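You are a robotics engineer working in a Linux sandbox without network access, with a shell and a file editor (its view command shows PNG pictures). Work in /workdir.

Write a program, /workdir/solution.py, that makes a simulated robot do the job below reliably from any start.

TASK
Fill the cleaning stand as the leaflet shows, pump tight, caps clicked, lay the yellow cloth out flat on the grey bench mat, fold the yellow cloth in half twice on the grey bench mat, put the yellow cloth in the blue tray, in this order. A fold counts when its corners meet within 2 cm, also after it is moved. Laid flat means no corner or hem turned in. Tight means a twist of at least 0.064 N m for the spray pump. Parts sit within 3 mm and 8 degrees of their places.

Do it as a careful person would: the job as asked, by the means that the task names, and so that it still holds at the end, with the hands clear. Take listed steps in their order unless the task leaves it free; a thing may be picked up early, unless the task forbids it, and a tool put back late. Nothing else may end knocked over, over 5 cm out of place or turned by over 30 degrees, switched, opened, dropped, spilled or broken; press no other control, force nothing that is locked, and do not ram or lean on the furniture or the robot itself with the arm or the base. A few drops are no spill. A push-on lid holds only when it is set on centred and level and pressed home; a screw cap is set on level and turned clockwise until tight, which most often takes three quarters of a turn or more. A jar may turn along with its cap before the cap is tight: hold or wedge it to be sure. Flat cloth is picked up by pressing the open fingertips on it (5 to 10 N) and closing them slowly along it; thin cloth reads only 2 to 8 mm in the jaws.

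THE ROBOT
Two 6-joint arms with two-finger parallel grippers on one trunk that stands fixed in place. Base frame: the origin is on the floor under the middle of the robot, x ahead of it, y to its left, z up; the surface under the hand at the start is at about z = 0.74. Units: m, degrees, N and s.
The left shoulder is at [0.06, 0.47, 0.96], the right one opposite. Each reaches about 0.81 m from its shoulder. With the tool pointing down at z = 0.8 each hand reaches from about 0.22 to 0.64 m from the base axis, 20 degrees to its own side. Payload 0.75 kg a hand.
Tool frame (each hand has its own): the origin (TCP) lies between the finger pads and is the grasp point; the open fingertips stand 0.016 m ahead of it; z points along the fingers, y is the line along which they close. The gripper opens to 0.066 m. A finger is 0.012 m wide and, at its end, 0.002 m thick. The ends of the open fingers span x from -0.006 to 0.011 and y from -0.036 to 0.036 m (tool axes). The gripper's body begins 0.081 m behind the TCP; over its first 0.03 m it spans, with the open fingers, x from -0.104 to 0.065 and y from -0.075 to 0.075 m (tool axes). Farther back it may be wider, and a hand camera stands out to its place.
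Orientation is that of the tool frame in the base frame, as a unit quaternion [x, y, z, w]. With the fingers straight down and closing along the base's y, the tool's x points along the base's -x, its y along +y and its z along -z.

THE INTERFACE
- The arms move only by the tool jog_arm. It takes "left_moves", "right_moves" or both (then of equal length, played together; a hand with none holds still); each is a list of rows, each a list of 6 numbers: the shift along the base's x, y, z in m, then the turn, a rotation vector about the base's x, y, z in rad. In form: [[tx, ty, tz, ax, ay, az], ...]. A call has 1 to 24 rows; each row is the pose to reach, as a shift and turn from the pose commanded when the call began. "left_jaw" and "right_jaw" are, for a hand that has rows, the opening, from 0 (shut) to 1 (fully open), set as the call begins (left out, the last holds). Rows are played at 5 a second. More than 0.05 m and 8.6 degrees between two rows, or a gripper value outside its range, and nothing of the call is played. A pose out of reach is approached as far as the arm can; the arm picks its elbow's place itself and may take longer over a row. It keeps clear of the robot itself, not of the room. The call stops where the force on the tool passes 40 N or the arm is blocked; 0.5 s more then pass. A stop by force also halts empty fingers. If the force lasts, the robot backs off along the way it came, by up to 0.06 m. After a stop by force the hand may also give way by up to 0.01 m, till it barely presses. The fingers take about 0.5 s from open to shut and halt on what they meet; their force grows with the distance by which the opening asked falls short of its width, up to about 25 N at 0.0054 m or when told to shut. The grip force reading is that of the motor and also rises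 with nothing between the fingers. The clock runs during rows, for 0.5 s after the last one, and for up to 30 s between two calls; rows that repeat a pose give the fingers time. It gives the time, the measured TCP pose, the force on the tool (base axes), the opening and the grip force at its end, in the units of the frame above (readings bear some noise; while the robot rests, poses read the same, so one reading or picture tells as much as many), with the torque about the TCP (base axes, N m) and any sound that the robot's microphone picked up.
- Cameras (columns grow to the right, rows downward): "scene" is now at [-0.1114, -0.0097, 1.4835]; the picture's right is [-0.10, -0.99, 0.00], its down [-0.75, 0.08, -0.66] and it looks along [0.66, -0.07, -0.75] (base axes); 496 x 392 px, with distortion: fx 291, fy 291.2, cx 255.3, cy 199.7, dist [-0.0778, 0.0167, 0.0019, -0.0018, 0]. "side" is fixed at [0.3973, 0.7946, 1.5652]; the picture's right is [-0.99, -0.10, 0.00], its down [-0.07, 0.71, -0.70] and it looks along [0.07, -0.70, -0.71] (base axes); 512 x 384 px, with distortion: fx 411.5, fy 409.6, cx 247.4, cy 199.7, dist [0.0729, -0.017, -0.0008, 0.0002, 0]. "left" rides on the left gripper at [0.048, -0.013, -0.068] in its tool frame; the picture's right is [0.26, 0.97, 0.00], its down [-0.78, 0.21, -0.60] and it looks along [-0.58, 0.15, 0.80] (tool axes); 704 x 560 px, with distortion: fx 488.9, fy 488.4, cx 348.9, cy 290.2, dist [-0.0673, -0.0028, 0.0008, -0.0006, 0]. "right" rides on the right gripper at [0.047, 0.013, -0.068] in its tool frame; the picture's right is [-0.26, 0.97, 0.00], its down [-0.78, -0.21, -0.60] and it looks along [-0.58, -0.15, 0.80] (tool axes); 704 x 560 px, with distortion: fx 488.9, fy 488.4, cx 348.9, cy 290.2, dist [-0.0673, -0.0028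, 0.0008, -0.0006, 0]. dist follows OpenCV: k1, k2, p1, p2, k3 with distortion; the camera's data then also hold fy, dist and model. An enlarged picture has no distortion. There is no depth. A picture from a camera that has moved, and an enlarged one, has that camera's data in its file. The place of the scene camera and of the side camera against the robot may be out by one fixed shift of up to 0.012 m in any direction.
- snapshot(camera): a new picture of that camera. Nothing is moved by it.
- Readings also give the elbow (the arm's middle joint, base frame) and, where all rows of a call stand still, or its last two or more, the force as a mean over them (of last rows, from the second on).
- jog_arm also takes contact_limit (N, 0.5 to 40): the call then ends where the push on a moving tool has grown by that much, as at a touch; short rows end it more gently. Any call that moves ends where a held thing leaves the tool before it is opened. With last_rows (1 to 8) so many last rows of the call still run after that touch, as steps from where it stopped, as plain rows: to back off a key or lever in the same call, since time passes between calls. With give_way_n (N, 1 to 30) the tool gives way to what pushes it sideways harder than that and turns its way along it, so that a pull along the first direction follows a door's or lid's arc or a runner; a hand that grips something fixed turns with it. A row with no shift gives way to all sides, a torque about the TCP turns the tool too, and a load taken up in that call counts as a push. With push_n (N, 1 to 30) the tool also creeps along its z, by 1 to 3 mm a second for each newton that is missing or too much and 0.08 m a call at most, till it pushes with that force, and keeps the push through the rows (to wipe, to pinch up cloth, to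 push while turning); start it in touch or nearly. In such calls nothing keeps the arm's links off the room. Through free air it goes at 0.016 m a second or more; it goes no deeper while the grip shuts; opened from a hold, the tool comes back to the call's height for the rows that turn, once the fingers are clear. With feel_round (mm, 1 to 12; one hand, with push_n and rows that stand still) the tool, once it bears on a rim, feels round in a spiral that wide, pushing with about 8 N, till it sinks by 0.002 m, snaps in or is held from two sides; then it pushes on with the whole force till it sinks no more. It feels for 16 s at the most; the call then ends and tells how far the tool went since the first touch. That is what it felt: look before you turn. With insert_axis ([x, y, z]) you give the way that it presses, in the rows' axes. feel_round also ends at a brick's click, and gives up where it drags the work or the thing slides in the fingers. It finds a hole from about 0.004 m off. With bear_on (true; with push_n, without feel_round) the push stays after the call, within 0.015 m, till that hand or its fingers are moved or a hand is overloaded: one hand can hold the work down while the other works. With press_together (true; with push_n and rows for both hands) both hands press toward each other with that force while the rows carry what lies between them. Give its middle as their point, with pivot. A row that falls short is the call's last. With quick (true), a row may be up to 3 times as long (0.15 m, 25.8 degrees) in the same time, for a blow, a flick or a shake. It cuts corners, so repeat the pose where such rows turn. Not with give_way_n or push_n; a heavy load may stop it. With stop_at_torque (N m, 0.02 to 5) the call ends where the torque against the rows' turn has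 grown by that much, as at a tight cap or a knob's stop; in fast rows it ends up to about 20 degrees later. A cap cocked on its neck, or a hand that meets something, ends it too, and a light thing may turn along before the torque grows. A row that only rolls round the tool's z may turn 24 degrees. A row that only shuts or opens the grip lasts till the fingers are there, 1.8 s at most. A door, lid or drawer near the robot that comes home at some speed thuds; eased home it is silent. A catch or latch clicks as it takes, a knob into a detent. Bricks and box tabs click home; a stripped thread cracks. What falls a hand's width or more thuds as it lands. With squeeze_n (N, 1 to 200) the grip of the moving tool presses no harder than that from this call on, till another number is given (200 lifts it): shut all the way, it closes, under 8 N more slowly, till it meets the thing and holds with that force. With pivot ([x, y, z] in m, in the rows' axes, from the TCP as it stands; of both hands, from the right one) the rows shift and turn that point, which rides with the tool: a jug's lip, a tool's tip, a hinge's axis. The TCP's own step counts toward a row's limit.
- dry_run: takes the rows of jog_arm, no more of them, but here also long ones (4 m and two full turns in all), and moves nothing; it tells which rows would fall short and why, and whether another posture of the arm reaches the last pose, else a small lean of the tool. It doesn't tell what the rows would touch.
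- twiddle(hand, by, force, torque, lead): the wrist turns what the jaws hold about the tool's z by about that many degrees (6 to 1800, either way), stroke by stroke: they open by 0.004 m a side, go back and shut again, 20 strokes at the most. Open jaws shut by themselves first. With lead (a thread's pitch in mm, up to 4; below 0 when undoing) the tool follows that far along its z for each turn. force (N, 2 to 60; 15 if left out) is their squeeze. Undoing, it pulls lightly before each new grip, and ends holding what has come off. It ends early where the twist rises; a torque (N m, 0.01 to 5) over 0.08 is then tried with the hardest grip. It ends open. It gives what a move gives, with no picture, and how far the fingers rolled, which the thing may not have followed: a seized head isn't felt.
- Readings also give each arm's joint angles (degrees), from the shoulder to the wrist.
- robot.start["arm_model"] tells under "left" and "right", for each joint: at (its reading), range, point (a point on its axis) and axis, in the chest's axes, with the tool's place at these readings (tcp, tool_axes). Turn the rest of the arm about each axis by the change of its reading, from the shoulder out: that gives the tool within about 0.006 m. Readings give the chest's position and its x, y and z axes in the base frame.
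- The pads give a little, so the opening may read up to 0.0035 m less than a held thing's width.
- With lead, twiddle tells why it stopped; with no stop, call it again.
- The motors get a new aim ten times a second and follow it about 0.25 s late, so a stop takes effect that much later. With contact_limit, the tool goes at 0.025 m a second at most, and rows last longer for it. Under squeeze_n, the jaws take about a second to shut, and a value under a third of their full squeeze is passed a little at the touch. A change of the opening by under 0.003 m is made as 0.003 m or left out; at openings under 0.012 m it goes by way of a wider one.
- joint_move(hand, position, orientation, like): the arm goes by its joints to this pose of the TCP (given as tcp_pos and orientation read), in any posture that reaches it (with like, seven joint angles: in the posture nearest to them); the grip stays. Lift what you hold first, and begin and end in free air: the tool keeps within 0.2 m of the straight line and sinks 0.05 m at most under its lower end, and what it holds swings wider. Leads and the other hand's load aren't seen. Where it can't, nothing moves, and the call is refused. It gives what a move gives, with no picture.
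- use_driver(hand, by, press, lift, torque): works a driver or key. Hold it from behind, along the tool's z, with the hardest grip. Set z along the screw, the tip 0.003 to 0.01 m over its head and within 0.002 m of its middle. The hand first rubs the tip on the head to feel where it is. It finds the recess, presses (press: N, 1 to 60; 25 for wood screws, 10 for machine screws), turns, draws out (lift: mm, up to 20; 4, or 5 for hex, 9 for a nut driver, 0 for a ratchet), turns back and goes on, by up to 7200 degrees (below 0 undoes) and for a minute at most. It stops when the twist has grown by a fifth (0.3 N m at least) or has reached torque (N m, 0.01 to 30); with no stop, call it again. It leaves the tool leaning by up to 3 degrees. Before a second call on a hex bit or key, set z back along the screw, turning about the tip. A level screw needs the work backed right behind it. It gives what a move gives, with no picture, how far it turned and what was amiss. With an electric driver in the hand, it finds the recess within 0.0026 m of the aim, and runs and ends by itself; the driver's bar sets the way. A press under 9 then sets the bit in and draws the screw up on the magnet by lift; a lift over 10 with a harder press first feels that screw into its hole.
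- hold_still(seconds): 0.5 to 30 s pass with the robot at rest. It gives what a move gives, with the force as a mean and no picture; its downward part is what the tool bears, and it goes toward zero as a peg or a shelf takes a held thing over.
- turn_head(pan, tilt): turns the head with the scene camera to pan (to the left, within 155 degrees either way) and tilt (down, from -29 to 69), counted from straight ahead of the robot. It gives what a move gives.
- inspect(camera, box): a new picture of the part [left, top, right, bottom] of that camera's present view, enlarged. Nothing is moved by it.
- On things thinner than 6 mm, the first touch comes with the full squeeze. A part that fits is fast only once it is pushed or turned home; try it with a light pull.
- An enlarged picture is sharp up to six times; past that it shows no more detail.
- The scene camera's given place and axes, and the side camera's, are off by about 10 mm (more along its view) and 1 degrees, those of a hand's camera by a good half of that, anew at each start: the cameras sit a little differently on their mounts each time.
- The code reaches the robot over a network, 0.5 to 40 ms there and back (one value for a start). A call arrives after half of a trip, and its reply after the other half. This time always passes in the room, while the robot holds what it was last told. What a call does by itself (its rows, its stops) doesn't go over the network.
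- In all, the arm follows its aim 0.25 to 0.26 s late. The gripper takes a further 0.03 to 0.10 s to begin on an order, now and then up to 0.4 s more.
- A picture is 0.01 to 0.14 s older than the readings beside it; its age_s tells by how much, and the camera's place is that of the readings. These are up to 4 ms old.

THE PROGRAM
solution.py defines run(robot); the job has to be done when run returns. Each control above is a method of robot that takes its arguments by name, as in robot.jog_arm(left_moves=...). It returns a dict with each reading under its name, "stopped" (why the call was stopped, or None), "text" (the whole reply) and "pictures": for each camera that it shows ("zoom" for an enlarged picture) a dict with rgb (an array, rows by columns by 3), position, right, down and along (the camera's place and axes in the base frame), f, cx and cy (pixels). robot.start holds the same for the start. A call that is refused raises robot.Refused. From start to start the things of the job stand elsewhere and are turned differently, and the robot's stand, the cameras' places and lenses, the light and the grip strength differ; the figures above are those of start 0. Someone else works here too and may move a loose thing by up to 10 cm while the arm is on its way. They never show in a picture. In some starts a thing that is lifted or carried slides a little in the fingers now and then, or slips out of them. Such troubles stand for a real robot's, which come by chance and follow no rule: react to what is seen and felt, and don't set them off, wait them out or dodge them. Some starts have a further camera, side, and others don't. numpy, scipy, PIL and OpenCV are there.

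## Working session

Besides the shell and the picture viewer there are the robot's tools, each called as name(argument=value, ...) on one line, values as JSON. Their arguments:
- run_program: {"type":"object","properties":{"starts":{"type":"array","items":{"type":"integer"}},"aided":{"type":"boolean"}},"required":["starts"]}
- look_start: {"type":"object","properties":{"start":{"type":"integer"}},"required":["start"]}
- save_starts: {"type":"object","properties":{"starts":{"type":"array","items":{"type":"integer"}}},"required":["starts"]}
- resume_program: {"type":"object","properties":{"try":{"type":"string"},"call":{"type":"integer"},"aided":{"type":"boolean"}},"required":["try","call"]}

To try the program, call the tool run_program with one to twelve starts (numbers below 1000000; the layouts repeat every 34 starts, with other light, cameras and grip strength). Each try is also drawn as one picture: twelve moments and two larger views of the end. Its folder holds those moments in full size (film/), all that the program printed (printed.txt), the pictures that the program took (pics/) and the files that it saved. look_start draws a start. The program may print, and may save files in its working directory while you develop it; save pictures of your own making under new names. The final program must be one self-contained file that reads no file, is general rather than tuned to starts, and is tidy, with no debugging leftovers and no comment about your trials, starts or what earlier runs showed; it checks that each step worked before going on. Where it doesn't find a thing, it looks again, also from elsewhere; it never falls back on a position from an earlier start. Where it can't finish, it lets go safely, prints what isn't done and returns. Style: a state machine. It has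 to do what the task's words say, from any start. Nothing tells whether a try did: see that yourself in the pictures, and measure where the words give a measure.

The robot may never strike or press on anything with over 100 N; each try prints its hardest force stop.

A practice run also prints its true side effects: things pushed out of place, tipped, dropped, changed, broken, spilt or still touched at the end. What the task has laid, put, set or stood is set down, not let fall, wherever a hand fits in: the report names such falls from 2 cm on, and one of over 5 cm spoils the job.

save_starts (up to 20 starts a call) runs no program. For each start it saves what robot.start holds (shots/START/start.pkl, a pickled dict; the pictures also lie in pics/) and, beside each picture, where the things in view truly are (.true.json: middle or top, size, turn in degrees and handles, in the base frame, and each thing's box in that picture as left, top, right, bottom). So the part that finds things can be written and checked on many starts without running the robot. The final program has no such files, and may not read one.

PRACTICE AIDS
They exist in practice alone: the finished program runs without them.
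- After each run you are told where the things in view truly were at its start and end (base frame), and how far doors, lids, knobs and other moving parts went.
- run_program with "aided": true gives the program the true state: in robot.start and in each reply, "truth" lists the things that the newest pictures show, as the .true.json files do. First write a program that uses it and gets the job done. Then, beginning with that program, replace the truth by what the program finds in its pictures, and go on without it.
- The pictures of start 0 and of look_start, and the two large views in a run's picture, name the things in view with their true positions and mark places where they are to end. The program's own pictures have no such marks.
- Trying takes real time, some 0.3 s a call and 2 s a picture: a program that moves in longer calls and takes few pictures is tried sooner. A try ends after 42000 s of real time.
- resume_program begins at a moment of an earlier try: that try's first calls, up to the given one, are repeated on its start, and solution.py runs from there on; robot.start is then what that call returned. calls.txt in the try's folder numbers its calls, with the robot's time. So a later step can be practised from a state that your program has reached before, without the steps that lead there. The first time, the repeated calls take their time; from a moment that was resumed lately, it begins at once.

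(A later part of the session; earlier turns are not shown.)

```bash
cd /workdir/dev; cat dv.py | head -30; cat > /tmp/v3.py <<'E'
from t_vf import *
for d in sorted(glob.glob('/workdir/runs/036_start*')+glob.glob('/workdir/runs/028_start*')):
    R=Run(d.split('/')[-1]); out={}
    for n in R.shots()[8::5]:
        v=masked(R,n); t=tones(v); m=t[...,0]+0.2*t[...,1]
        try: cm=cloth_mask(v).astype(np.uint8)
        except Trouble: continue
        if cm.sum()<3000: continue
        c=cv2.erode(cm,np.ones((5,5)))>0
        w=(t[...,1]<-0.35)&(t[...,2]>-0.3)&(t[...,0]>0)&(m<0.2)&~(cv2.dilate(cm,np.ones((15,15)))>0)&(m>0.07)
        w=cv2.erode(w.astype(np.uint8),np.ones((5,5)))>0
        out.setdefault(v.camera,[]).append([np.quantile(m[c],.5),np.quantile(m[c],.97),np.quantile(m[w],.1) if w.sum()>500 else np.nan])
    print(d[-12:],*[ '%s med %d p97 %d/%d wood %d/%d |'%(k,*np.nan_to_num([np.median(a[:,0]),np.median(a[:,1]),a[:,1].max(),np.nanmin(a[:,2]),np.nanmedian(a[:,2])])*1e3) for k,a in ((k,np.array(a)) for k,a in sorted(out.items()))])
E
PYTHONPATH=.:$PYTHONPATH python3 /tmp/v3.py 2>/dev/null
```

```text
"""offline helpers: views from a run's log"""
import build,pickle,cv2,numpy as np
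from harness import read_log
from mont import mont
sol=build.load(); globals().update({k:v for k,v in sol.__dict__.items() if not k.startswith('__')})
class Run:
    def __init__(s,name,cal=None):
        s.dir='/workdir/runs/'+name; s.L=read_log(s.dir); s.cal=Calibration(); v=pickle.load(open(cal or s.dir+'/cal.pkl','rb')); s.cal.values=v[:30]; s.cal.rise=v[30:].sum()
        s.q=[]; q={}; s.T=[]; T={}; s.w=[]; w={}
        for n,e in s.L:
            for h in HANDS:
                if h+'_tcp_pos' in e: q[h]=read_joints(h,e); w[h]=e[h+'_grip_width']
            for t in e.get('truth',[]): T[t['name']]=t
            s.q.append(dict(q)); s.T.append(dict(T)); s.w.append(dict(w))
    def tool(s,n,h): return s.cal.tool_pose(h,s.q[n][h])
    def view(s,n):
        e=s.L[n][1]; cam=e['args']['camera']; p=dict(list(e['pics'].values())[0]); p['rgb']=np.ascontiguousarray(cv2.imread(s.dir+'/img/%04d.png'%n)[...,::-1])
        bs=given_pose(p) if cam=='scene' else s.q[n][cam]; return View(p,cam,bs,s.cal.camera_pose(cam,bs))
    def greys(s):
        if not hasattr(s,'_g'):
            s._g={}; b=Bench(type('C',(),dict(greys={}))); V=[masked(s,n) for n in s.shots()[:13]]
            if len(V)==13 and s.L[0][0]=='joint_move' or len(V)==13 and s.shots()[0]<6: b.learn_greys(V[:1]); b.learn_greys(V[3:]); s._g=b.cell.greys
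        return s._g
    def shots(s): return [n for n,(name,e) in enumerate(s.L) if name in('snapshot','inspect')]
def draw(im,v,pts,col=(0,0,255),closed=False,k=1):
    cv2.polylines(im,[np.rint(((v.project(np.asarray(pts))+0.5)*k-0.5)*16).astype(np.int32)],closed,col,1,cv2.LINE_AA,4)
def bgr(v,k=1,g=1):
    im=np.ascontiguousarray((255*(v.rgb[...,::-1]/255)**g).astype(np.uint8)); return im if k==1 else cv2.resize(im,None,fx=k,fy=k,interpolation=cv2.INTER_CUBIC)
def masked(R,n):
    v=R.view(n); P=[]
028_start144 left med 5 p97 51/62 wood 0/0 | right med 39 p97 74/88 wood 136/137 | scene med -11 p97 26/39 wood 134/140 |
028_start146 left med 23 p97 57/58 wood 119/119 | right med -18 p97 33/65 wood 123/128 | scene med 4 p97 39/46 wood 127/127 |
028_start173 left med 32 p97 77/93 wood 132/132 | right med 13 p97 53/83 wood 137/139 | scene med 4 p97 58/61 wood 149/149 |
028_start195 left med 13 p97 78/78 wood 146/146 | right med 0 p97 66/69 wood 129/129 | scene med 5 p97 57/73 wood 119/124 |
/028_start45 left med 19 p97 50/65 wood 135/136 | right med -11 p97 49/72 wood 132/134 | scene med -5 p97 50/75 wood 129/129 |
/028_start52 left med 21 p97 58/84 wood 141/144 | right med -6 p97 44/67 wood 0/0 | scene med -2 p97 48/70 wood 0/0 |
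/028_start69 left med 10 p97 58/76 wood 124/124 | right med 11 p97 60/73 wood 108/113 | scene med -12 p97 29/60 wood 124/126 |
/028_start84 left med 14 p97 62/69 wood 130/132 | right med 9 p97 61/83 wood 100/130 | scene med -4 p97 49/68 wood 125/128 |
/028_start98 left med 20 p97 59/61 wood 0/0 | right med 25 p97 59/79 wood 128/133 | scene med 5 p97 48/73 wood 126/127 |
036_start136 left med 24 p97 76/80 wood 129/133 | right med -11 p97 57/68 wood 127/131 | scene med -4 p97 28/53 wood 135/140 |
036_start147 left med 19 p97 59/69 wood 128/128 | right med 4 p97 64/79 wood 126/130 | scene med -2 p97 41/62 wood 123/124 |
036_start180 left med 20 p97 80/83 wood 0/0 | right med 1 p97 56/67 wood 131/137 | scene med 0 p97 51/86 wood 132/134 |
036_start207 left med 29 p97 86/88 wood 0/0 | right med -21 p97 68/77 wood 0/0 | scene med -7 p97 70/75 wood 0/0 |
036_start212 left med 14 p97 53/66 wood 129/146 | right med -3 p97 67/74 wood 131/132 | scene med -1 p97 54/68 wood 139/139 |
036_start229 left med 32 p97 55/61 wood 121/122 | right med 11 p97 54/63 wood 0/0 | scene med -2 p97 51/65 wood 128/128 |
036_start243 left med 6 p97 56/119 wood 124/132 | right med -7 p97 57/73 wood 122/130 | scene med -9 p97 42/66 wood 128/131 |
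036_start250 left med 1 p97 33/61 wood 117/120 | right med -18 p97 55/75 wood 118/125 | scene med 95 p97 107/119 wood 96/116 |
/036_start86 left med 3 p97 44/66 wood 129/129 | right med -29 p97 11/71 wood 112/124 | scene med -2 p97 65/81 wood 0/0 |
```

```bash
cd /workdir/dev; cat > /tmp/v4.py <<'E'
from t_vf import *
R=Run('036_start250'); ims=[];lab=[]; print(R.greys())
for n in R.shots()[8::5]:
    v=masked(R,n)
    if v.camera!='scene': continue
    t=tones(v); m=t[...,0]+0.2*t[...,1]
    try: cm=cloth_mask(v)
    except Trouble: continue
    o=bgr(v).copy(); o[cm]=(0.5*o[cm]+[127,0,127]).astype(np.uint8)
    ims.append(o); lab.append('%d %d'%(n,np.median(m[cm])*1e3))
cv2.imwrite('/tmp/m.png',mont(ims[:12],4,360,lab))
E
PYTHONPATH=.:$PYTHONPATH python3 /tmp/v4.py 2>/dev/null; sed -n '/def learn_greys/,/def /p' ../parts/p65_bench.py; sed -n '/^def bench_colours/,/^def /p' ../parts/p60_see.py; grep -n "learn_greys" ../parts/*
```

```text
{'scene': array([167., 173., 170.]), 'right': array([159., 164., 166.]), 'left': array([162., 167., 166.])}
    def learn_greys(self, views):
        """Note the colour cast and brightness of the cameras that took these pictures."""
        for camera in {view.camera for view in views}:
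            seen = np.concatenate([bench_colours(view, view.rgb) for view in views if view.camera == camera])
            green = seen[:, 1:2].clip(10)
            self.cell.greys[camera] = np.median(seen / green, 0).clip(0.1) * np.median(green)

    def level(self):
def bench_colours(view, rgb):
    """The colours that a picture shows on the middle of the bench, most of which is grey mat."""
    pixels = view.project(MID_BENCH)
    return view.pick(rgb, pixels[view.shows(pixels)])


def tones(view):
../parts/p65_bench.py:28:        self.learn_greys([wide])
../parts/p65_bench.py:35:        self.learn_greys(views[2:])
../parts/p65_bench.py:51:    def learn_greys(self, views):
```

View /tmp/m.png

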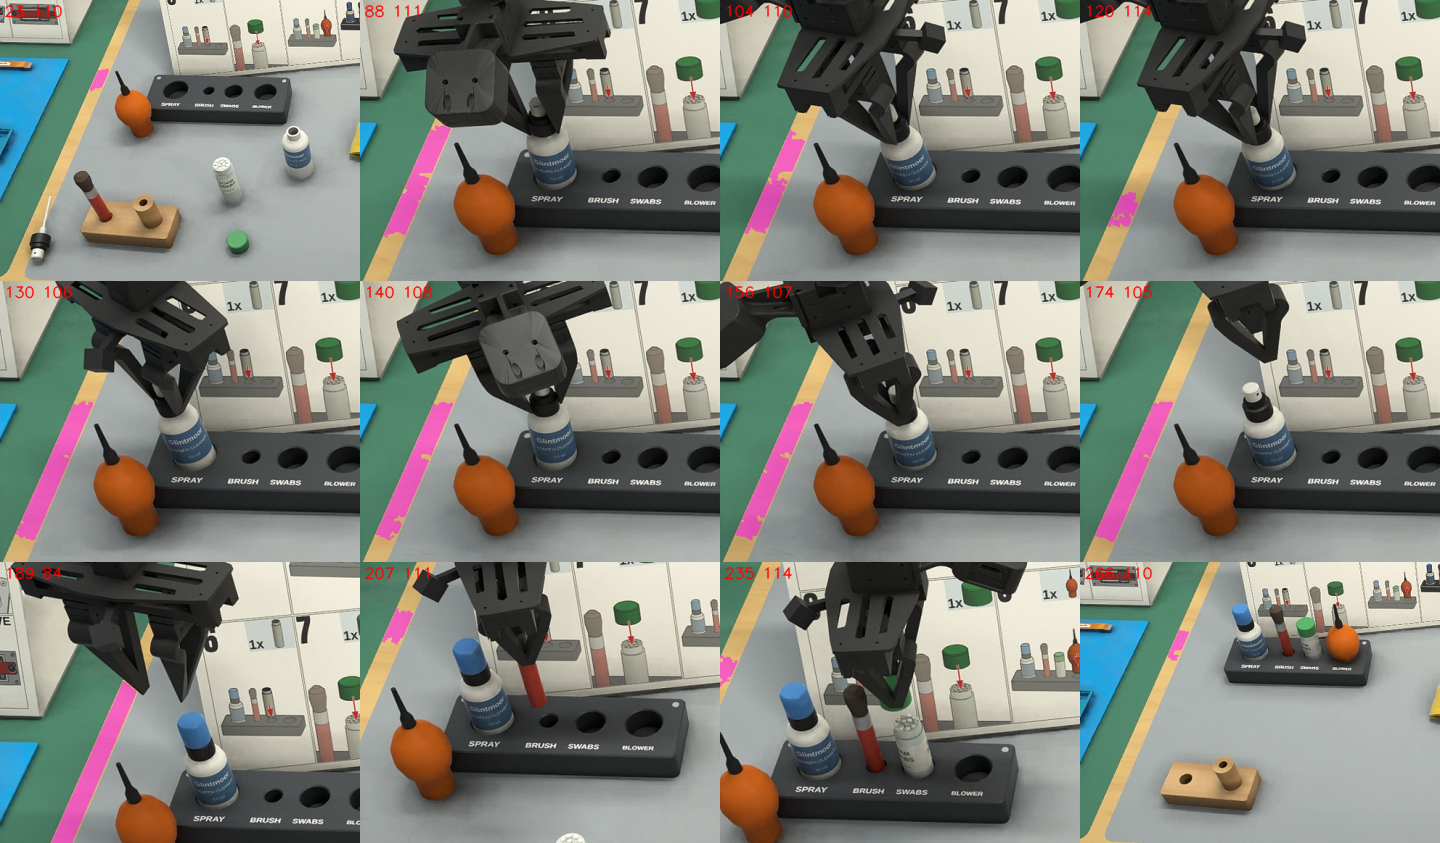

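```bash
cd /workdir/dev; cat > /tmp/v5.py <<'E'
from t_vf import *
H=np.zeros((2,300,300))
for d in sorted(glob.glob('/workdir/runs/036_start*')+glob.glob('/workdir/runs/028_start*')):
    R=Run(d.split('/')[-1])
    for n in R.shots()[8::4]:
        v=masked(R,n); t=tones(v); m=t[...,0]+0.2*t[...,1]
        sure=cv2.erode(((m<0.06)&(t[...,0]>-0.15)&(t[...,1]<-0.6)&(t[...,2]>-1.8)).astype(np.uint8),np.ones((3,3)))>0
        y=((m<0.22)&(t[...,0]>-0.15)&(t[...,1]<-0.25)&(t[...,2]>-1.8)).astype(np.uint8)
        y=cv2.erode(y,np.ones((5,5)))
        k,l,st,_=cv2.connectedComponentsWithStats(y)
        for i in range(1,k):
            if st[i,4]<800: continue
            c=l==i; j=int(sure[c].mean()<0.05)
            if not j and sure[c].mean()<0.3: continue
            if j and np.median(m[c])<0.075: continue
            H[j]+=np.histogram2d(t[...,0][c],t[...,1][c],300,[[-0.15,0.45],[-1.5,0]])[0]/c.sum()
pickle.dump(H,open('/tmp/H.pkl','wb'))
im=np.zeros((300,300,3)); 
for j,ch in ((0,1),(1,2)): im[...,ch]=np.clip(np.log10(H[j]/H[j].sum()+1e-12)+7,0,4)/4*255
im=cv2.resize(im[::-1].astype(np.uint8),(1050,750),interpolation=cv2.INTER_NEAREST)
px=lambda b,r:(int((b+1.5)/1.5*1050),int((0.45-r)/0.6*750))
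for b in np.arange(-1.4,0,0.2): cv2.putText(im,'%.1f'%b,px(b,-0.14),0,0.5,(255,255,255)); cv2.line(im,px(b,-0.15),px(b,0.45),(60,60,60))
for r in np.arange(-0.1,0.45,0.1): cv2.putText(im,'%.1f'%r,px(-1.49,r),0,0.5,(255,255,255)); cv2.line(im,px(-1.5,r),px(0,r),(60,60,60))
cv2.line(im,px(-1.5,0.42),px(0,0.12),(255,255,255))
cv2.imwrite('/tmp/m.png',im)
E
PYTHONPATH=.:$PYTHONPATH python3 /tmp/v5.py 2>&1 | tail -3
```

```text
(no output)
```

View /tmp/m.png

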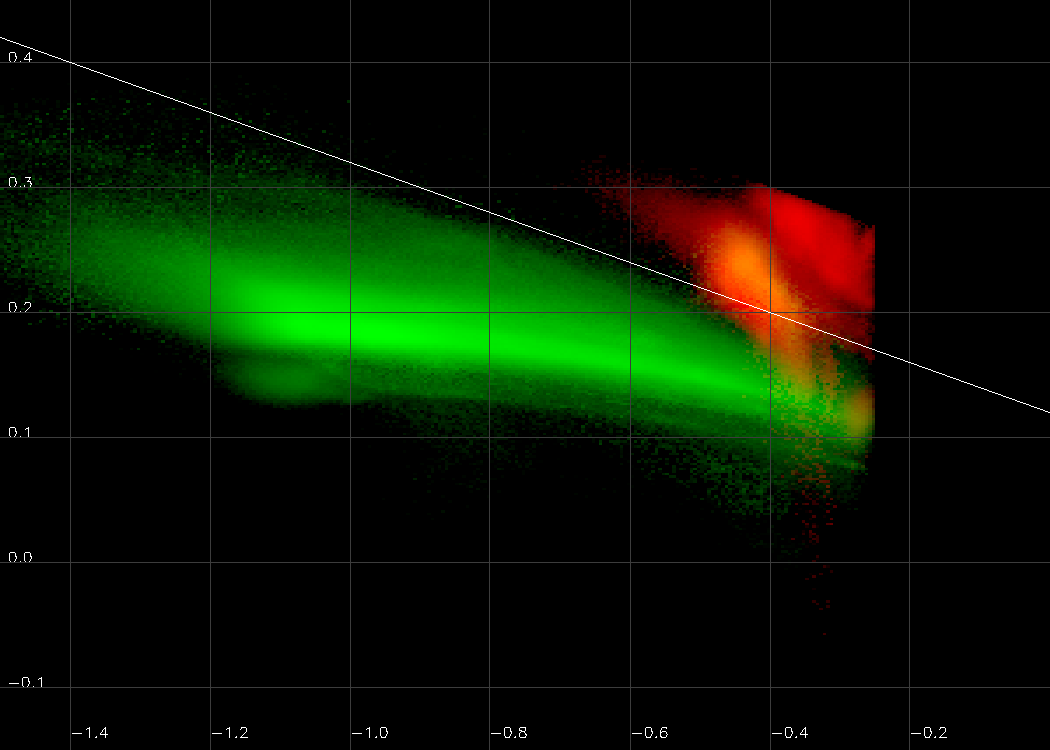

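```bash
cd /workdir/dev; cat > /tmp/ed1.py <<'E'
from ed import *
sub('p80','redness < 0.12 - 0.2 * blueness','redness < 0.075 - 0.25 * blueness')
cut('p80','def cloth_mask(view):','class Corner:','''def largest_patch(mask):
    count, labels, stats, _ = cv2.connectedComponentsWithStats(mask)
    if count < 2 or stats[1:, cv2.CC_STAT_AREA].max() < 300:
        raise Trouble("the cloth is not in sight")
    return labels == 1 + stats[1:, cv2.CC_STAT_AREA].argmax()


def cloth_mask(view):
    return ndimage.binary_fill_holes(largest_patch(yellow_pixels(view)))


''')
sub('p80','view.pick(yellow_pixels(view), pixels) > 0,','largest_patch(view.pick(yellow_pixels(view), pixels)),')
E
PYTHONPATH=.:$PYTHONPATH python3 /tmp/ed1.py; sed -n 1,32p ../parts/p80_outline.py; python3 t_vf2.py 036 040 041 | cut -c1-75; python3 t_flat.py 036 2>&1 | tail -12
```

```text
# ---------------------------------------------------------------- seeing the cloth

CLOTH_SIDE, LAYER = 0.30, 0.004
HEM_FOOT, LAYER_RISE = 0.002, 0.0058  # the height of the lowest hem's lower edge, and what each layer adds to the top
OUTLINE_STEP = 0.002


def yellow_pixels(view):
    """The pixels that have the cloth's colour, or the paler one of its sheen."""
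    redness, blueness, bright = np.moveaxis(tones(view), -1, 0)
    hue = (redness > -0.15) & (redness < 0.075 - 0.25 * blueness)
    sheen = cv2.erode((hue & (blueness < -0.2) & (bright > -0.4)).astype(np.uint8), np.ones((3, 3)))
    return cv2.morphologyEx(sheen | hue & (blueness < -0.4) & (bright > -1.8), cv2.MORPH_OPEN, np.ones((3, 3)))


def largest_patch(mask):
    count, labels, stats, _ = cv2.connectedComponentsWithStats(mask)
    if count < 2 or stats[1:, cv2.CC_STAT_AREA].max() < 300:
        raise Trouble("the cloth is not in sight")
    return labels == 1 + stats[1:, cv2.CC_STAT_AREA].argmax()


def cloth_mask(view):
    return ndimage.binary_fill_holes(largest_patch(yellow_pixels(view)))


class Corner:
    """A corner of the cloth's outline: where it is, the ways along its two edges, and how like a sewn corner it is."""

    def __init__(self, points, shown, index):
        self.index, self.place = index, points[index]
        near, far = (points.take(index + np.array([steps, -steps]), 0, mode="wrap") for steps in (5, 22))
136:320 2 gap 7.5 true 6.1 O,B,pile [ 0.5  6.5 11.5] true [0. 6.] lat [ 0. 
136:322 2 gap 11.5 true 12.5 O,B,pile [10.5  0.5 13. ] true [11.1  0. ] lat
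136:357 4 gap 19.0 true 19.6 O,B,pile [15. 18. 19.] true [14.8 18.9] lat [ 
136:676 2 gap 11.5 true 11.4 O,B,pile [-0.5 10.5 10. ] true [ 0.  10.9] lat
136:678 2 gap 11.5 true 15.5 O,B,pile [10.5  0.   9. ] true [15.1  0. ] lat
147:415 2 gap 9.0 true 7.0 O,B,pile [1.  8.  9.5] true [0.  6.9] lat [ 0.  
147:417 2 gap 14.4 true 12.8 O,B,pile [11.5  0.5  4. ] true [11.3  0. ] lat
147:451 4 gap 19.5 true 19.0 O,B,pile [14.5 18.5 21.5] true [13.5 18.8] lat
147:569 2 gap 4.5 true 4.1 O,B,pile [0.  3.5 9. ] true [0.  4.1] lat [ 0. -
147:571 2 gap 12.0 true 11.2 O,B,pile [11.   1.  11.5] true [10.2  0. ] lat
147:599 2 gap 3.5 true 3.0 O,B,pile [0.  2.5 9.5] true [0.  2.9] lat [ 0.  
147:601 2 gap 3.0 true 2.0 O,B,pile [2.  0.  7.5] true [2. 0.] lat [ 0.  -0
147:629 2 gap 1.5 true 1.4 O,B,pile [ 0.5  0.  10. ] true [1.2 0. ] lat [ 0
147:631 2 gap 1.0 true 3.0 O,B,pile [ 0.  0. 10.] true [0.  0.7] lat [ 0.  
147:665 4 gap 42.1 true 56.6 O,B,pile [20. 40. 32.] true [22.9 42.2] lat [ 
147:692 4 gap 29.5 true 58.0 O,B,pile [15.5  0.   7. ] true [18.5 28.1] lat
180:405 2 gap 5.5 true 5.1 O,B,pile [-0.5  4.5  9. ] true [0. 5.] lat [0.  
180:407 2 gap 15.6 true 14.8 O,B,pile [14.   0.   5.5] true [13.3  0. ] lat
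180:441 4 gap 38.0 true 40.5 O,B,pile [37.   4.  26.5] true [39.9  5.2] lat
180:685 2 gap 12.9 true 10.0 O,B,pile [ 0.5 10.5 18.5] true [0.  7.7] lat [
180:687 2 gap 15.3 true 14.6 O,B,pile [14.  0.  6.] true [14.2  0. ] lat [0
180:721 4 gap 37.5 true 34.0 O,B,pile [36.5 10.  21. ] true [32.9  8.9] lat
180:748 4 gap 38.5 true 33.8 O,B,pile [37.5 22.5 27. ] true [33.3 19.6] lat
212:441 2 gap 5.0 true 3.6 O,B,pile [0.5 4.  9.5] true [0. 3.] lat [ 0. -2.
212:443 2 gap 11.0 true 11.7 O,B,pile [10.   0.5 11. ] true [11.1  0. ] lat
212:477 4 gap 23.0 true 22.1 O,B,pile [22.  13.5 21. ] true [21. 12.] lat [
212:564 2 gap 9.0 true 8.5 O,B,pile [0. 8. 9.] true [0.  7.9] lat [ 0.  -3.
212:566 2 gap 11.0 true 12.4 O,B,pile [10.  0. 10.] true [11.9  0. ] lat [ 
212:600 4 gap 18.0 true 17.1 O,B,pile [17.  17.  21.5] true [16. 17.] lat [
212:627 4 gap 19.6 true 21.1 O,B,pile [16.  18.5 18.5] true [16.4 20.7] lat
243:434 2 gap 9.5 true 9.4 O,B,pile [ 0.   8.5 11.5] true [0.  7.9] lat [ 0
243:436 2 gap 11.0 true 11.2 O,B,pile [10.   0.  11.5] true [11.  0.] lat [
243:470 4 gap 24.0 true 23.3 O,B,pile [18.  23.  22.5] true [17.9 22.9] lat
243:491 4 gap 24.0 true 22.0 O,B,pile [15. 23. 20.] true [14.8 21.9] lat [ 
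243:609 2 gap 7.5 true 11.4 O,B,pile [ 0.   6.5 16. ] true [0.  6.4] lat [ 
243:611 2 gap 13.5 true 11.0 O,B,pile [12.5  2.5  9.5] true [10.9  0. ] lat
243:645 4 gap 22.0 true 17.7 O,B,pile [21.  13.5 18.5] true [17.1 13.5] lat
243:672 4 gap 18.2 true 22.4 O,B,pile [16. 16. 16.] true [16.6 18.1] lat [ 
250:336 2 gap 4.5 true 5.7 O,B,pile [ 0.5  3.5 12. ] true [0.  3.9] lat [ 0
250:338 2 gap 10.5 true 10.4 O,B,pile [9.5 0.5 9.5] true [10.  0.] lat [0. 
250:372 4 gap 19.5 true 19.0 O,B,pile [15.  18.5 21.5] true [15.  18.9] lat
250:390 4 gap 17.5 true 17.0 O,B,pile [15.5 16.5 20.5] true [15. 17.] lat [
250:417 4 gap 25.0 true 154.2 O,B,pile [12.  10.5  8.5] true [14.4 11.3] la
250:437 4 gap 24.2 true 150.9 O,B,pile [13.5  9.5  9.5] true [14.7 10.3] la
250:554 2 gap 4.5 true 3.2 O,B,pile [0.  3.5 9.5] true [0. 3.] lat [ 0.  -1
250:556 2 gap 10.5 true 8.2 O,B,pile [ 9.5  1.5 10.5] true [8.1 0. ] lat [0
250:590 4 gap 15.5 true 16.0 O,B,pile [14.5 12.5 20.5] true [16. 12.] lat [
250:616 4 gap 14.7 true 15.5 O,B,pile [13.5 10.5 18. ] true [14.4 11.9] lat
86:463 2 gap 2.0 true 2.0 O,B,pile [1.  0.  9.5] true [1.8 0. ] lat [0.  0.
86:465 2 gap 3.5 true 13.4 O,B,pile [ 2.5  2.5 13.5] true [1. 0.] lat [  0.
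86:494 2 gap 3.0 true 3.6 O,B,pile [ 2.  0. 11.] true [2.9 0. ] lat [ 0.  -
86:496 2 gap 5.0 true 10.0 O,B,pile [ 0.  4. 11.] true [0.  4.3] lat [ 0.  
86:531 4 gap 33.9 true 32.0 O,B,pile [32.  20.5 31. ] true [31.3 18.9] lat 
86:652 2 gap 5.5 true 5.1 O,B,pile [0.  4.5 9.5] true [0.  4.1] lat [ 0.  -
86:654 2 gap 6.5 true 11.2 O,B,pile [ 5.5  1.5 12.5] true [6.8 0. ] lat [ 0
98:10 2 gap 8.0 true 8.6 O,B,pile [-0.5  7.  13.5] true [0.  6.8] lat [ 0. 
98:12 2 gap 11.0 true 13.0 O,B,pile [10.   0.5 11.5] true [13.  0.] lat [0.
98:46 4 gap 18.0 true 20.4 O,B,pile [17.   5.  24.5] true [20.4  6.4] lat [
98:73 4 gap 19.0 true 22.0 O,B,pile [18.  10.  21.5] true [21.8 10.8] lat [
45:10 2 gap 5.0 true 5.0 O,B,pile [ 0.   4.  12.5] true [0. 4.] lat [ 0. -3
45:12 2 gap 13.5 true 13.3 O,B,pile [12.5  0.   8. ] true [13.  0.] lat [0.
45:47 4 gap 19.5 true 19.2 O,B,pile [18.5  3.5 24.5] true [19.2  3.8] lat [
45:74 4 gap 22.0 true 24.0 O,B,pile [21.   6.5 24. ] true [23.9  7.2] lat [
0.08578643762690374 22.72536970229495
036_start136 286:0.99/z9/289 q0.7=0 F1=1 F2=2 F2=None 548:1.00/z19/289 q0.2=None 578:1.00/z11/291 q0.4=None 611:1.00/z10/288 q0.2=None 642:1.00/z11/291 q0.5=0 F1=1
036_start147 381:0.99/z8/290 q0.7=0 F1=1 F2=2 F2=None 535:1.00/z12/290 q0.6=0 F1=1 F2=1 F2=1 F2=2 F2=2
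036_start180 371:1.00/z9/290 q0.6=0 F1=1 F2=2 F2=None 649:1.00/z10/288 q0.7=0 F1=1 F2=2 F2=2
036_start207 
036_start212 376:0.93/z27/247 q0.8=None 407:1.00/z10/291 q0.8=0 F1=1 F2=2 F2=None 530:1.00/z11/289 q0.7=0 F1=1 F2=2 F2=2
036_start229 384:1.00/z8/292 q0.8=0 F1=None 626:1.00/z11/293 q0.9=0 F1=None
036_start243 400:0.97/z34/284 q0.6=None F1=1 F2=2 F2=2 F2=None 575:0.99/z17/280 q0.9=0 F1=1 F2=2 F2=2
036_start250 300:0.99/z18/286 q0.9=0 F1=1 F2=2 F2=2 F2=2 F2=2 F2=None 520:1.00/z8/291 q0.9=0 F1=1 F2=2 F2=2
/036_start86 429:0.99/z13/288 q0.8=0 F1=1 F2=1 F2=2 F2=None 618:1.00/z10/288 q0.8=0 F1=1
```

```bash
cd /workdir/dev; cat t_ev.py; cat > /tmp/v6.py <<'E'
from t_vf import *
np.set_printoptions(precision=0,suppress=True,linewidth=240)
for s in samples(['036','040','041']):
    if s.get('layers')!=4: continue
    C=s['C']; way=s['way']; side=np.cross(UP,way)
    print(s['name'],'z',(C[:,2]-TABLE)*1e3,'along',(C-C[0])@way*1e3,'lat',(C-C[0])@side*1e3,'tray' if C[:,1].mean()<-0.27 else '', 's %.0f'%spread(C))
E
PYTHONPATH=.:$PYTHONPATH python3 /tmp/v6.py
```

```text
"""fold geometry from events.pkl: t_ev.py RUN.."""
import sys,glob,pickle
from dv import *
np.set_printoptions(precision=0,suppress=True,linewidth=240)
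def events(d):
    try: f=open(d+'/events.pkl','rb')
    except OSError: return []
    E=[]
    while True:
        try: E.append(pickle.load(f))
        except EOFError: return E
def folds(run):
    for d in sorted(glob.glob(f'/workdir/runs/{run}_start*')):
        cur=None
        for e in events(d):
            if e['tag']=='corners': cur=dict(dir=d.split('/')[-1],corners=e,ends=[],layers=e['folds'])
            elif cur is not None:
                if e['tag']=='ends': cur['ends'].append(e)
                else: cur[e['tag']]=e
                if e['tag']=='judge':
                    if 'folded' in cur: yield cur
                    cur=None
def spread(C): return length((C[:,None]-C[None])[...,:2]).max()*1e3
if __name__=='__main__':
  FF=[r for run in sys.argv[1:] for r in folds(run)]
  for r in FF:
    if r['layers']!=1: continue
    c0,cf,cj=r['corners']['C'],r['folded']['C'],r['judge']['C']; seen=r['corners']['data']
    H=[int(length((c0-c)[:,:2]).argmin()) for c in seen]; rest=[i for i in range(4) if i not in H]; Ly=[rest[int(length(c0[rest]-c0[i]).argmin())] for i in H]
    bias=seen-c0[H]; bias[:,2]=0; ends=r['folded']['ends']; al=unit(ends[1]-ends[0]); way=np.cross(al,UP); F=np.array([al,way])*1e3
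    f=lambda v:(v@F.T).ravel(); T=np.array([r['folded']['tips'][h][0] for h in HANDS]); fl=np.array([r['folded']['flap'][h] for h in HANDS])*1e3
    rel=(cj[H]-T+bias)@F.T; rel[:,0]+=fl[:,1]; rel[:,1]-=fl[:,0]
    st=''.join('HS'[int(r['taken']['C'][i][2]-r['taken']['tips'][h][0][2]>0.012)] for h,i in zip(HANDS,H))
    print(r['dir'][9:],r['judge']['n'],st,'F1 top-ly',f(cj[H]-cj[Ly]),'d',length((cj[H]-cj[Ly])[:,:2])*1e3,'sighterr',f(ends-r['ends'][-1]['C'][Ly]-bias),'lymv',f(r['ends'][-1]['C'][Ly]-r['ends'][0]['C'][Ly]),f(cf[Ly]-r['ends'][-1]['C'][Ly]),f(cj[Ly]-cf[Ly]),'c-tip',rel.ravel(),'flap',fl[:,0],'z',cj[H,2]*1e3-740)
  for r in FF:
    if r['layers']!=2: continue
    c0,cf,cj=r['corners']['C'],r['folded']['C'],r['judge']['C']; seen=r['corners']['data'][1]
    o=np.argsort(length((c0-seen)[:,:2])); O,I=sorted(o[:2],key=lambda i:c0[i,2]); B,T=sorted(o[2:],key=lambda i:c0[i,2])
    ends=r['folded']['ends']; al=unit(ends[1]-ends[0]); way=np.cross(UP,al); F=np.array([way,al])*1e3; f=lambda v:F@v
    bias=f(seen)-np.array([min(f(c0[O])[0],f(c0[I])[0]),max(f(c0[O])[1],f(c0[I])[1])]); cl=r['ends'][-1]['C']
    serr=f(ends[1])-bias-np.maximum(f(cl[B]),f(cl[T])); tip=r['folded']['tips']['right'][0]; fl=np.array(r['folded']['flap']['right'])*1e3
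    print(r['dir'][9:],r['judge']['n'],'F2 I-O0',f(c0[I]-c0[O]),'T-B0',f(c0[T]-c0[B]),'w',np.array(list(r['taken']['w'].values()))*1e3,'bias',bias,'sighterr',serr,'Bmv',f(cl[B]-r['ends'][0]['C'][B]),f(cf[B]-cl[B]),f(cj[B]-cf[B]),'after-B: T',f(cj[T]-cj[B]),'I',f(cj[I]-cj[B]),'O',f(cj[O]-cj[B]),'I,O-tip-flap',f(cj[I]-tip)+bias-[fl[0],-fl[1]],f(cj[O]-tip)+bias-[fl[0],-fl[1]],'max %.0f'%spread(cj))
136:357 z [ 3.  9. 15. 27.] along [ 0.  6. 19.  4.] lat [ 0.  3.  5. -3.]  s 20
147:451 z [ 3.  8. 12. 29.] along [ 0.  5. 19.  5.] lat [ 0.  1. -2.  4.]  s 19
147:665 z [ 3. 10. 17. 27.] along [ 0. -3. 42. 19.] lat [ 0.  2. 36. 31.]  s 57
147:692 z [ 7.  7. 14. 21.] along [  0. -25.  28.  10.] lat [  0. -21. -45. -52.] tray s 58
180:441 z [ 3. 12. 15. 25.] along [  0.   5. -23. -35.] lat [ 0. -2. -2.  6.]  s 41
180:721 z [ 4. 13. 18. 24.] along [  0.   9. -18. -24.] lat [ 0.  6. -2. -2.]  s 34
180:748 z [ 7. 15. 22. 27.] along [  0.  20. -11. -14.] lat [0. 9. 4. 3.] tray s 34
212:477 z [ 3.  8. 25. 26.] along [ 0.  2. 12. -9.] lat [ 0.  0.  3. -4.]  s 22
212:600 z [ 3.  6. 16. 27.] along [ 0.  8. 17.  1.] lat [0. 1. 2. 2.]  s 17
212:627 z [ 7. 11. 24. 35.] along [ 0. 13. 21.  4.] lat [ 0.  0.  4. -4.] tray s 21
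243:470 z [ 3.  7. 12. 25.] along [ 0.  6. 23.  5.] lat [ 0.  5.  4. -1.]  s 23
243:491 z [ 3.  7. 12. 20.] along [ 0.  6. 22.  7.] lat [ 0.  3.  2. -2.]  s 22
243:645 z [ 3.  8. 13. 32.] along [ 0.  8. 13. -4.] lat [ 0. 10. -3. -3.]  s 18
243:672 z [ 9. 13. 19. 34.] along [ 0.  9. 18.  1.] lat [ 0. 16. -0. -5.] tray s 22
250:372 z [ 3.  8. 13. 29.] along [ 0.  4. 19.  4.] lat [0. 5. 2. 0.]  s 19
250:390 z [ 3.  8. 13. 27.] along [ 0.  3. 17.  2.] lat [ 0.  4. -0. -1.]  s 17
250:417 z [ 7. 12. 15. 25.] along [   0. -117.   11.   -3.] lat [ 0. 83. -3. -9.] tray s 154
250:437 z [ 7. 12. 16. 23.] along [   0. -111.   10.   -4.] lat [ 0. 86. -3. -7.] tray s 151
250:590 z [ 3.  8. 16. 29.] along [ 0.  4. 12. -4.] lat [ 0.  1.  0. -1.]  s 16
250:616 z [ 7. 13. 24. 34.] along [ 0.  7. 12. -2.] lat [ 0. -0.  2. -4.] tray s 16
86:531 z [ 3.  9. 13. 23.] along [  0.  -6.  19. -12.] lat [ 0.  3. 15.  8.]  s 32
98:46 z [ 3.  9. 15. 28.] along [  0.   6.  -2. -14.] lat [0. 5. 1. 6.]  s 20
98:73 z [ 7. 13. 20. 41.] along [  0.  11.   7. -11.] lat [ 0.  3. -5. -1.] tray s 22
45:47 z [ 3.  9. 17. 24.] along [  0.   4.   0. -15.] lat [ 0.  3. -1.  5.]  s 19
45:74 z [ 7. 12. 19. 37.] along [  0.   7.  -0. -17.] lat [ 0.  2. -1.  5.] tray s 24
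```

```bash
cd /workdir/dev; cat e21.py; cat resumes.json; cat e_probe.py; cat ../parts/p40_arm.py
```

```text
exec(open('/workdir/dev/e_res.py').read())
import json
def exp(robot):
    run,n,folds,code=json.load(open('/workdir/dev/resumes.json'))[str(S)]
    J=resumed(robot,run,n); J.folds_made=folds; t0=TAP.t; J.resume=J.survey=J.judge_cloth
    J.fastened={n for a,n in STEPS}
    MOST_TRIES.update(unfold=0,spread=0,fold=1,stow=1,recover=1); exec(code,globals())
    J.run()
{"98": ["028_start98", 374, 1, "PINCH_CREEP[2]=0.012;PINCH_CREEP[4]=0.012;STACK_LENGTH=0.16;AIM_PAST[2]=dict.fromkeys(HANDS,(0.004,0.0))"], "45": ["028_start45", 416, 1, "PINCH_CREEP[2]=0.012;PINCH_CREEP[4]=0.012;STACK_LENGTH=0.16;AIM_PAST[2]=dict.fromkeys(HANDS,(0.004,0.0))"]}def cloth_truth(tag):
    t=TAP.truth.get('yellow cloth')
    if not t: return
    C=np.array(t['own_corners']); D=length(C[:,None]-C[None])
    note('  TRUE',tag,'open',t['lies_open'],'top',t['top_z'],(C*1e3).ravel().round().astype(int),'d01 12 23 30 02 13',(D[[0,1,2,3,0,1],[1,2,3,0,2,3]]*1e3).round().astype(int))
def probe(tag,name=None):
    c,b=JOB.cell,JOB.bench
    if tag=='survey':
        v=np.r_[c.calibration.values,c.calibration.rise]; note('  rise',v[30]*1e3); pickle.dump(v,open('cal.pkl','wb')); save(b)
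        note('  found',[(n[-6:],((t.point(t.shape.height/2)-TAP.truth[n]['centre'])*1e3).round(1).tolist()) for n,t in b.things.items() if n in TAP.truth and n in PARTS],'missing',set(PARTS)-set(b.things))
    elif tag=='error':
        if not isinstance(name,Trouble): note('BUG',traceback.format_exc()[-600:])
    elif tag=='twist':
        T=TAP.last['left_wrist_torque']; a=c.arms['left']; lag=(a.aim-a.q)[5]/DEG
        c.view('scene',b.things['spray bottle'].point(0.06),0.07); p,bo=TAP.truth.get('spray pump'),TAP.truth.get('spray bottle')
        if p and bo: note('  TRUE twist Tz',T[2],'lag %.2f'%lag,'pump',p['yaw'],'bottle',bo['yaw'],'rel',(p['yaw']-bo['yaw']+180)%360-180,'z',p['centre'][2],bo['centre'][2],'tilt',p['tilt'],bo['tilt'])
    elif tag=='mounted':
        save(b)
        if TAP.truth: note('  TRUE',name,tru(name),tru(MOUNTS[name][0]))
    else:
        F=JOB.folder; ev=dict(tag=tag,n=TAP.n,folds=JOB.folds_made,tips={h:(F.tip(h).p,F.tip(h).R) for h in HANDS},w={h:a.width for h,a in c.arms.items()})
        if tag=='folded': ev.update(ends=name[1],flap={h:(p.flap,p.beside) for h,p in name[0].items()})
        elif name is not None: ev['data']=np.array(name)
        if tag=='judge': save(b)
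        elif tag=='released':
            for h in HANDS:
                if length(c.arms[h].pose.p-PARKED[h].p)>0.05: c.view(h)
        elif tag in ('folded','stack up','stack down','hang') and TAP.truth:
            tips=[a.pose.p for h,a in c.arms.items() if h in F.holding]
            pts=np.array(tips+[np.array(p) for p in TAP.truth['yellow cloth']['own_corners']]+[at_height(p,TABLE) for p in tips])
            c.view('scene',pts,0.05)
        t=TAP.truth.get('yellow cloth') if TAP.truth else None
        if t: ev['C']=np.array(t['own_corners'])
        if tag in ('judge','laid','hang','stack up','stack down'): cloth_truth(tag)
        pickle.dump(ev,open('events.pkl','ab'))
# ---------------------------------------------------------------- moving the arms

ROW_SHIFT, ROW_TURN, MOST_ROWS = 0.048, 8.3 * DEG, 24
COMPLIANCE = np.array([0.25, 0.14, 0.13, 0.8, 0.8, 5.0]) * DEG  # of each joint, per N m


def straight(hand, start, end, step):
    """Poses on the straight way, turning the way round that the wrist can go."""
    move = start.offset_to(end)
    if length(move[3:]) > 1.5:
        halfway = forward(hand, (inverse(hand, start) + inverse(hand, end)) / 2).R
        move[3:] = min(move[3:], move[3:] - 2 * np.pi * unit(move[3:]),
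                       key=lambda way: length(rotvec_of(turn(way / 2) @ start.R @ halfway.T)))
    return [Pose(start.p + move[:3] * s, turn(move[3:] * s) @ start.R) for s in eased(move, step)]


def by_joints(hand, start, end, step):
    """Poses on the way on which all joints turn evenly."""
    first, last = inverse(hand, start), inverse(hand, end)
    move = np.r_[start.offset_to(end)[:3], (last - first)[3:] * 1.2]
    return [forward(hand, first + (last - first) * s) for s in eased(move, step)]


def eased(move, step):
    """The shares of a move that its rows reach; a fast move ends on a short row."""
    rows = max(length(move[:3]) / step, length(move[3:]) / (7.5 * DEG))
    count = max(1, int(np.ceil(rows)))
    shares = np.arange(1, count + 1) / count
    return np.r_[shares[:-1], 1 - 0.2 / count, 1] if rows > 0.5 and step > 0.015 else shares


def fits_rows(hand, aims):
    """Whether each step between these joint aims is short enough for a row."""
    poses = [forward(hand, aim) for aim in aims]
    steps = np.array([start.offset_to(end) for start, end in zip(poses, poses[1:])])
    return length(steps[:, :3]).max() < ROW_SHIFT and length(steps[:, 3:]).max() < ROW_TURN


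class Arm:
    """One arm: where it truly is, and how far its soft, rubbing joints have to be led."""

    def __init__(self, hand, calibration, reply):
        self.hand = hand
        self.calibration = calibration
        self.read(reply)
        self.aim = self.q.copy()
        self.lean = np.zeros(6)
        self.anchored = False

    def read(self, reply):
        self.q = read_joints(self.hand, reply)
        self.width = reply[self.hand + "_grip_width"]
        self.force = np.array(reply[self.hand + "_contact_force"])
        self.torque = np.array(reply[self.hand + "_wrist_torque"])

    @property
    def pose(self):
        return self.calibration.tool_pose(self.hand, self.q)

    def give(self, q):
        """How far each joint sags under its aim, and the half width of its friction band."""
        _, wrist, tool, axes = chain(self.hand, q)
        lever = (length((wrist - SHOULDER[self.hand])[:2]) + length((tool.p - SHOULDER[self.hand])[:2])) / 2
        hanging = -np.cross(axes[3:5], tool.p - wrist)[:, 2]
        sag = np.array([0, 3.0 * lever - 0.15, 0.4, 1.7 * hanging[0], 1.7 * hanging[1] - 0.05, 0])
        band = np.array([0.2, 0.45 + 1.6 * lever, 0.5, 0.35, 0.3, 0.3])
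        return sag * DEG, band * DEG

    def aims_along(self, poses):
        """Joint aims that lead the true tool through the poses."""
        aims, place = [], self.q.copy()
        for pose in poses:
            q = self.calibration.joints_for(self.hand, pose)
            sag, band = self.give(q)
            moves = np.abs(q - place) > 0.25 * DEG
            self.lean = np.where(moves, np.sign(q - place), self.lean * [0.5, 1, 0.8, 0.5, 0.5, 0.5])
            place = np.where(moves, q, place)
            aims.append(q - sag + self.lean * band)
        return aims

    def resting(self):
        """The aims that keep the arm where it is, with no load on the joints' friction."""
        return self.q - self.give(self.q)[0]

    def pushing(self, force):
        """The change of the joints' aims that makes a blocked tool push with that force."""
        return COMPLIANCE * (force @ jacobian(self.hand, self.q)[:3])


class Cell:
    """The robot with both arms and its cameras."""

    def __init__(self, robot):
        self.robot = robot
        self.calibration = Calibration()
        self.arms = {hand: Arm(hand, self.calibration, robot.start) for hand in HANDS}
        self.lens = dict(robot.start["pictures"])
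        self.greys = {}  # how each camera shows the grey mat
        self.heard = ""

    def call(self, control, **arguments):
        try:
            reply = getattr(self.robot, control)(**arguments)
        except self.robot.Refused as refusal:
            raise Trouble(f"{control} was refused: {refusal}") from refusal
        for arm in self.arms.values():
            if arm.hand + "_tcp_pos" in reply:
                arm.read(reply)
        self.heard += reply["text"]
        return reply

    def anchor(self, hand, pose):
        """Go there by the joints, through free air; afterwards the commanded pose is known."""
        arm = self.arms[hand]
        aim = arm.aims_along([pose])[-1]
        commanded = forward(hand, aim)
        self.call("joint_move", hand=hand, position=commanded.p.tolist(), like=readings_of(hand, aim).tolist(),
                  orientation=Rotation.from_matrix(commanded.R).as_quat().tolist())
        arm.aim, arm.anchored = aim, True

    def play(self, aims, jaws=None, **options):
        """Send joint aims, a list for each hand, as rows; returns why the robot stopped, if it did."""
        rows = {hand: [self.arms[hand].aim] for hand in aims}
        for k in range(max(len(own) for own in aims.values())):
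            for parts in itertools.count(1):
                legs = {hand: np.linspace(rows[hand][-1], own[min(k, len(own) - 1)], parts + 1) for hand, own in aims.items()}
                if all(fits_rows(hand, leg) for hand, leg in legs.items()):
                    break
            for hand, leg in legs.items():
                rows[hand] += list(leg[1:])
        pending = {hand: own[1:] for hand, own in rows.items()}
        stopped = None
        while any(pending.values()) and not stopped:
            arguments = dict(options)
            for hand in aims:
                arm, batch = self.arms[hand], pending[hand][:MOST_ROWS]
                start = forward(hand, arm.aim)
                arguments[hand + "_moves"] = [start.offset_to(forward(hand, aim)).tolist() for aim in batch]
                if jaws and hand in jaws:
                    arguments[hand + "_jaw"] = float(np.clip(jaws[hand] / JAW_SPAN, 0, 1))
                arm.aim, pending[hand] = batch[-1], pending[hand][MOST_ROWS:]
            reply = self.call("jog_arm", **arguments)
            stopped = reply["stopped"] or ("a pose was out of reach" if "out of reach" in reply["text"] else None)
        if stopped:
            for hand in aims:
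                self.lose_anchor(hand)
        return stopped

    def lose_anchor(self, hand):
        """The robot has changed the arm's aim by itself, to about the one that keeps the arm where it is."""
        arm = self.arms[hand]
        arm.aim, arm.anchored = arm.resting(), False

    def follow(self, paths, jaws=None, **options):
        """Lead the hands through lists of true poses."""
        stopped = self.play({hand: self.arms[hand].aims_along(path) for hand, path in paths.items()}, jaws, **options)
        if stopped:
            raise Trouble("the move was stopped: " + stopped)

    def move(self, hand, pose, step=0.04, jaw=None, **options):
        self.move_both({hand: pose}, step, None if jaw is None else {hand: jaw}, **options)

    def move_both(self, poses, step=0.04, jaws=None, **options):
        self.follow({hand: straight(hand, self.arms[hand].pose, pose, step) for hand, pose in poses.items()}, jaws, **options)

    def grip(self, jaws, rows=1, **options):
        """Stand still while the fingers go to these openings."""
        self.play({hand: [self.arms[hand].aim] * rows for hand in jaws}, jaws, **options)

    def view(self, camera, around=None, margin=0.0):
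        """A new picture, or the part of it around some points, enlarged, with a margin in metres."""
        if around is None:
            picture = self.lens[camera] = self.call("snapshot", camera=camera)["pictures"][camera]
        else:
            whole, points = self.placed(camera, self.lens[camera]), np.reshape(around, (-1, 3))
            pixels = whole.project(points)
            half = np.ptp(pixels, axis=0) / 2 + margin / whole.pixel_size(points.mean(0))
            half = whole.size * np.clip((half / whole.size).max(), 1 / 12, 0.5)
            middle = np.clip((pixels.min(0) + pixels.max(0)) / 2, half, whole.size - half)
            box = np.rint(np.r_[middle - half, middle + half]).astype(int).tolist()
            picture = self.call("inspect", camera=camera, box=box)["pictures"]["zoom"]
        view = self.placed(camera, picture)
        view.postures, view.greys = {hand: (arm.q, arm.width) for hand, arm in self.arms.items()}, self.greys
        self.hide_arms(view)
        return view

    def placed(self, camera, picture):
        basis = given_pose(picture) if camera == "scene" else self.arms[camera].q
        return View(picture, camera, basis, self.calibration.camera_pose(camera, basis))

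    def hide_arms(self, view):
        pieces = []
        for hand, (q, width) in view.postures.items():
            pieces += arm_pieces(hand, q + self.calibration.offsets(hand), width)[:6 if hand == view.camera else None]
        hide_pieces(view, [piece - UP * self.calibration.rise for piece in pieces])


def looking_at(hand, place, yaw, target):
    """The tool pose at this place whose camera has the target between and above the fingers."""
    pose = Pose(place, tool_down(yaw))
    for _ in range(3):
        camera = pose * CAMERA_MOUNT[hand]
        pose.R = turn_between(camera.R @ unit([0, -0.08, 1]), unit(target - camera.p)) @ pose.R
    return pose
```

```bash
cd /workdir/dev; cat e_res.py; cat ../runs/040_start98/calls.txt | sed -n '1,3p;370,378p' | cut -c1-160; wc -l ../runs/040_start98/calls.txt; grep -n "TRUE\|STATE" ../runs/040_start98/notes.txt | cut -c1-200
```

```text
exec(open('/workdir/dev/e_common.py').read())
exec(open('/workdir/dev/e_probe.py').read())
def resumed(robot,run,n):
    global JOB
    pics={c:robot.snapshot(camera=c) for c in ('left','right','scene')}
    robot.start=dict(robot.hold_still(seconds=0.5),pictures={c:r['pictures'][c] for c,r in pics.items()})
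    JOB=J=Job(robot); d='/workdir/runs/'+run; v=pickle.load(open(d+'/cal.pkl','rb')); pickle.dump(v,open('cal.pkl','wb'))
    restore(J.bench,d+'/state/%04d.pkl'%n); J.cell.calibration.rise=v[30:].sum()
    for h in HANDS: J.cell.anchor(h,PARKED[h])
    return J
def stack(tag,F,order=None):
    C=np.array(TAP.truth['yellow cloth']['own_corners']); o=np.argsort(C[:,2]) if order is None else order
    A=np.array([F.open_sides[1],F.open_sides[0]])*1e3; tip=F.tip('right').p
    print(tag,'B',(C[o[0]]*1e3).round(),'TIO-B',((C[o[1:]]-C[o[0]])@A.T).round().ravel(),'z',(C[o,2]*1e3-740).round(),'max %.0f'%(length((C[:,None]-C[None])[...,:2]).max()*1e3),'tip-B',((tip-C[o[0]])@A.T).round(),'%.0f'%(tip[2]*1e3-740))
    return o
1 2.3 s joint_move
2 4.4 s joint_move
3 5.5 s turn_head
370 493.4 s snapshot
371 493.5 s snapshot
372 498.2 s jog_arm
373 498.2 s snapshot
374 498.3 s inspect
375 498.3 s snapshot
376 498.4 s snapshot
377 498.5 s snapshot
378 499.6 s hold_still
450 ../runs/040_start98/calls.txt
1:[6 501s] STATE judge_cloth None
2:[8 501s]   TRUE judge open 0.52 top 0.761 [ 336 -161  755  626 -169  750  619 -174  743  323 -160  743] d01 12 23 30 02 13 [290  11 296  18 284 303]
4:[8 501s] STATE check_corners None
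8:[12 508s] STATE fold None
31:[41 539s] STATE judge_cloth None
32:[44 544s]   TRUE judge open 0.27 top 0.781 [ 477 -172  755  486 -169  749  479 -173  743  466 -165  768] d01 12 23 30 02 13 [11 10 29 18 12 28]
34:[44 544s] STATE check_corners None
37:[46 547s] STATE stow None
45:[59 562s]   TRUE stack up open 0.14 top 0.966 [ 445 -128  966  453 -125  944  446 -128  936  440 -126  965] d01 12 23 30 02 13 [24 11 30  5 30 25]
48:[63 571s]   TRUE stack down open 0.25 top 0.796 [ 537 -422  796  544 -418  774  538 -422  766  531 -421  795] d01 12 23 30 02 13 [23 11 30  6 30 25]
51:[68 576s] STATE judge_cloth None
52:[71 579s]   TRUE judge open 0.28 top 0.781 [ 565 -453  760  570 -446  753  559 -447  747  548 -446  781] d01 12 23 30 02 13 [11 13 36 28 16 36]
54:[71 579s] STATE check_corners None
57:[73 583s] STATE finish None
```

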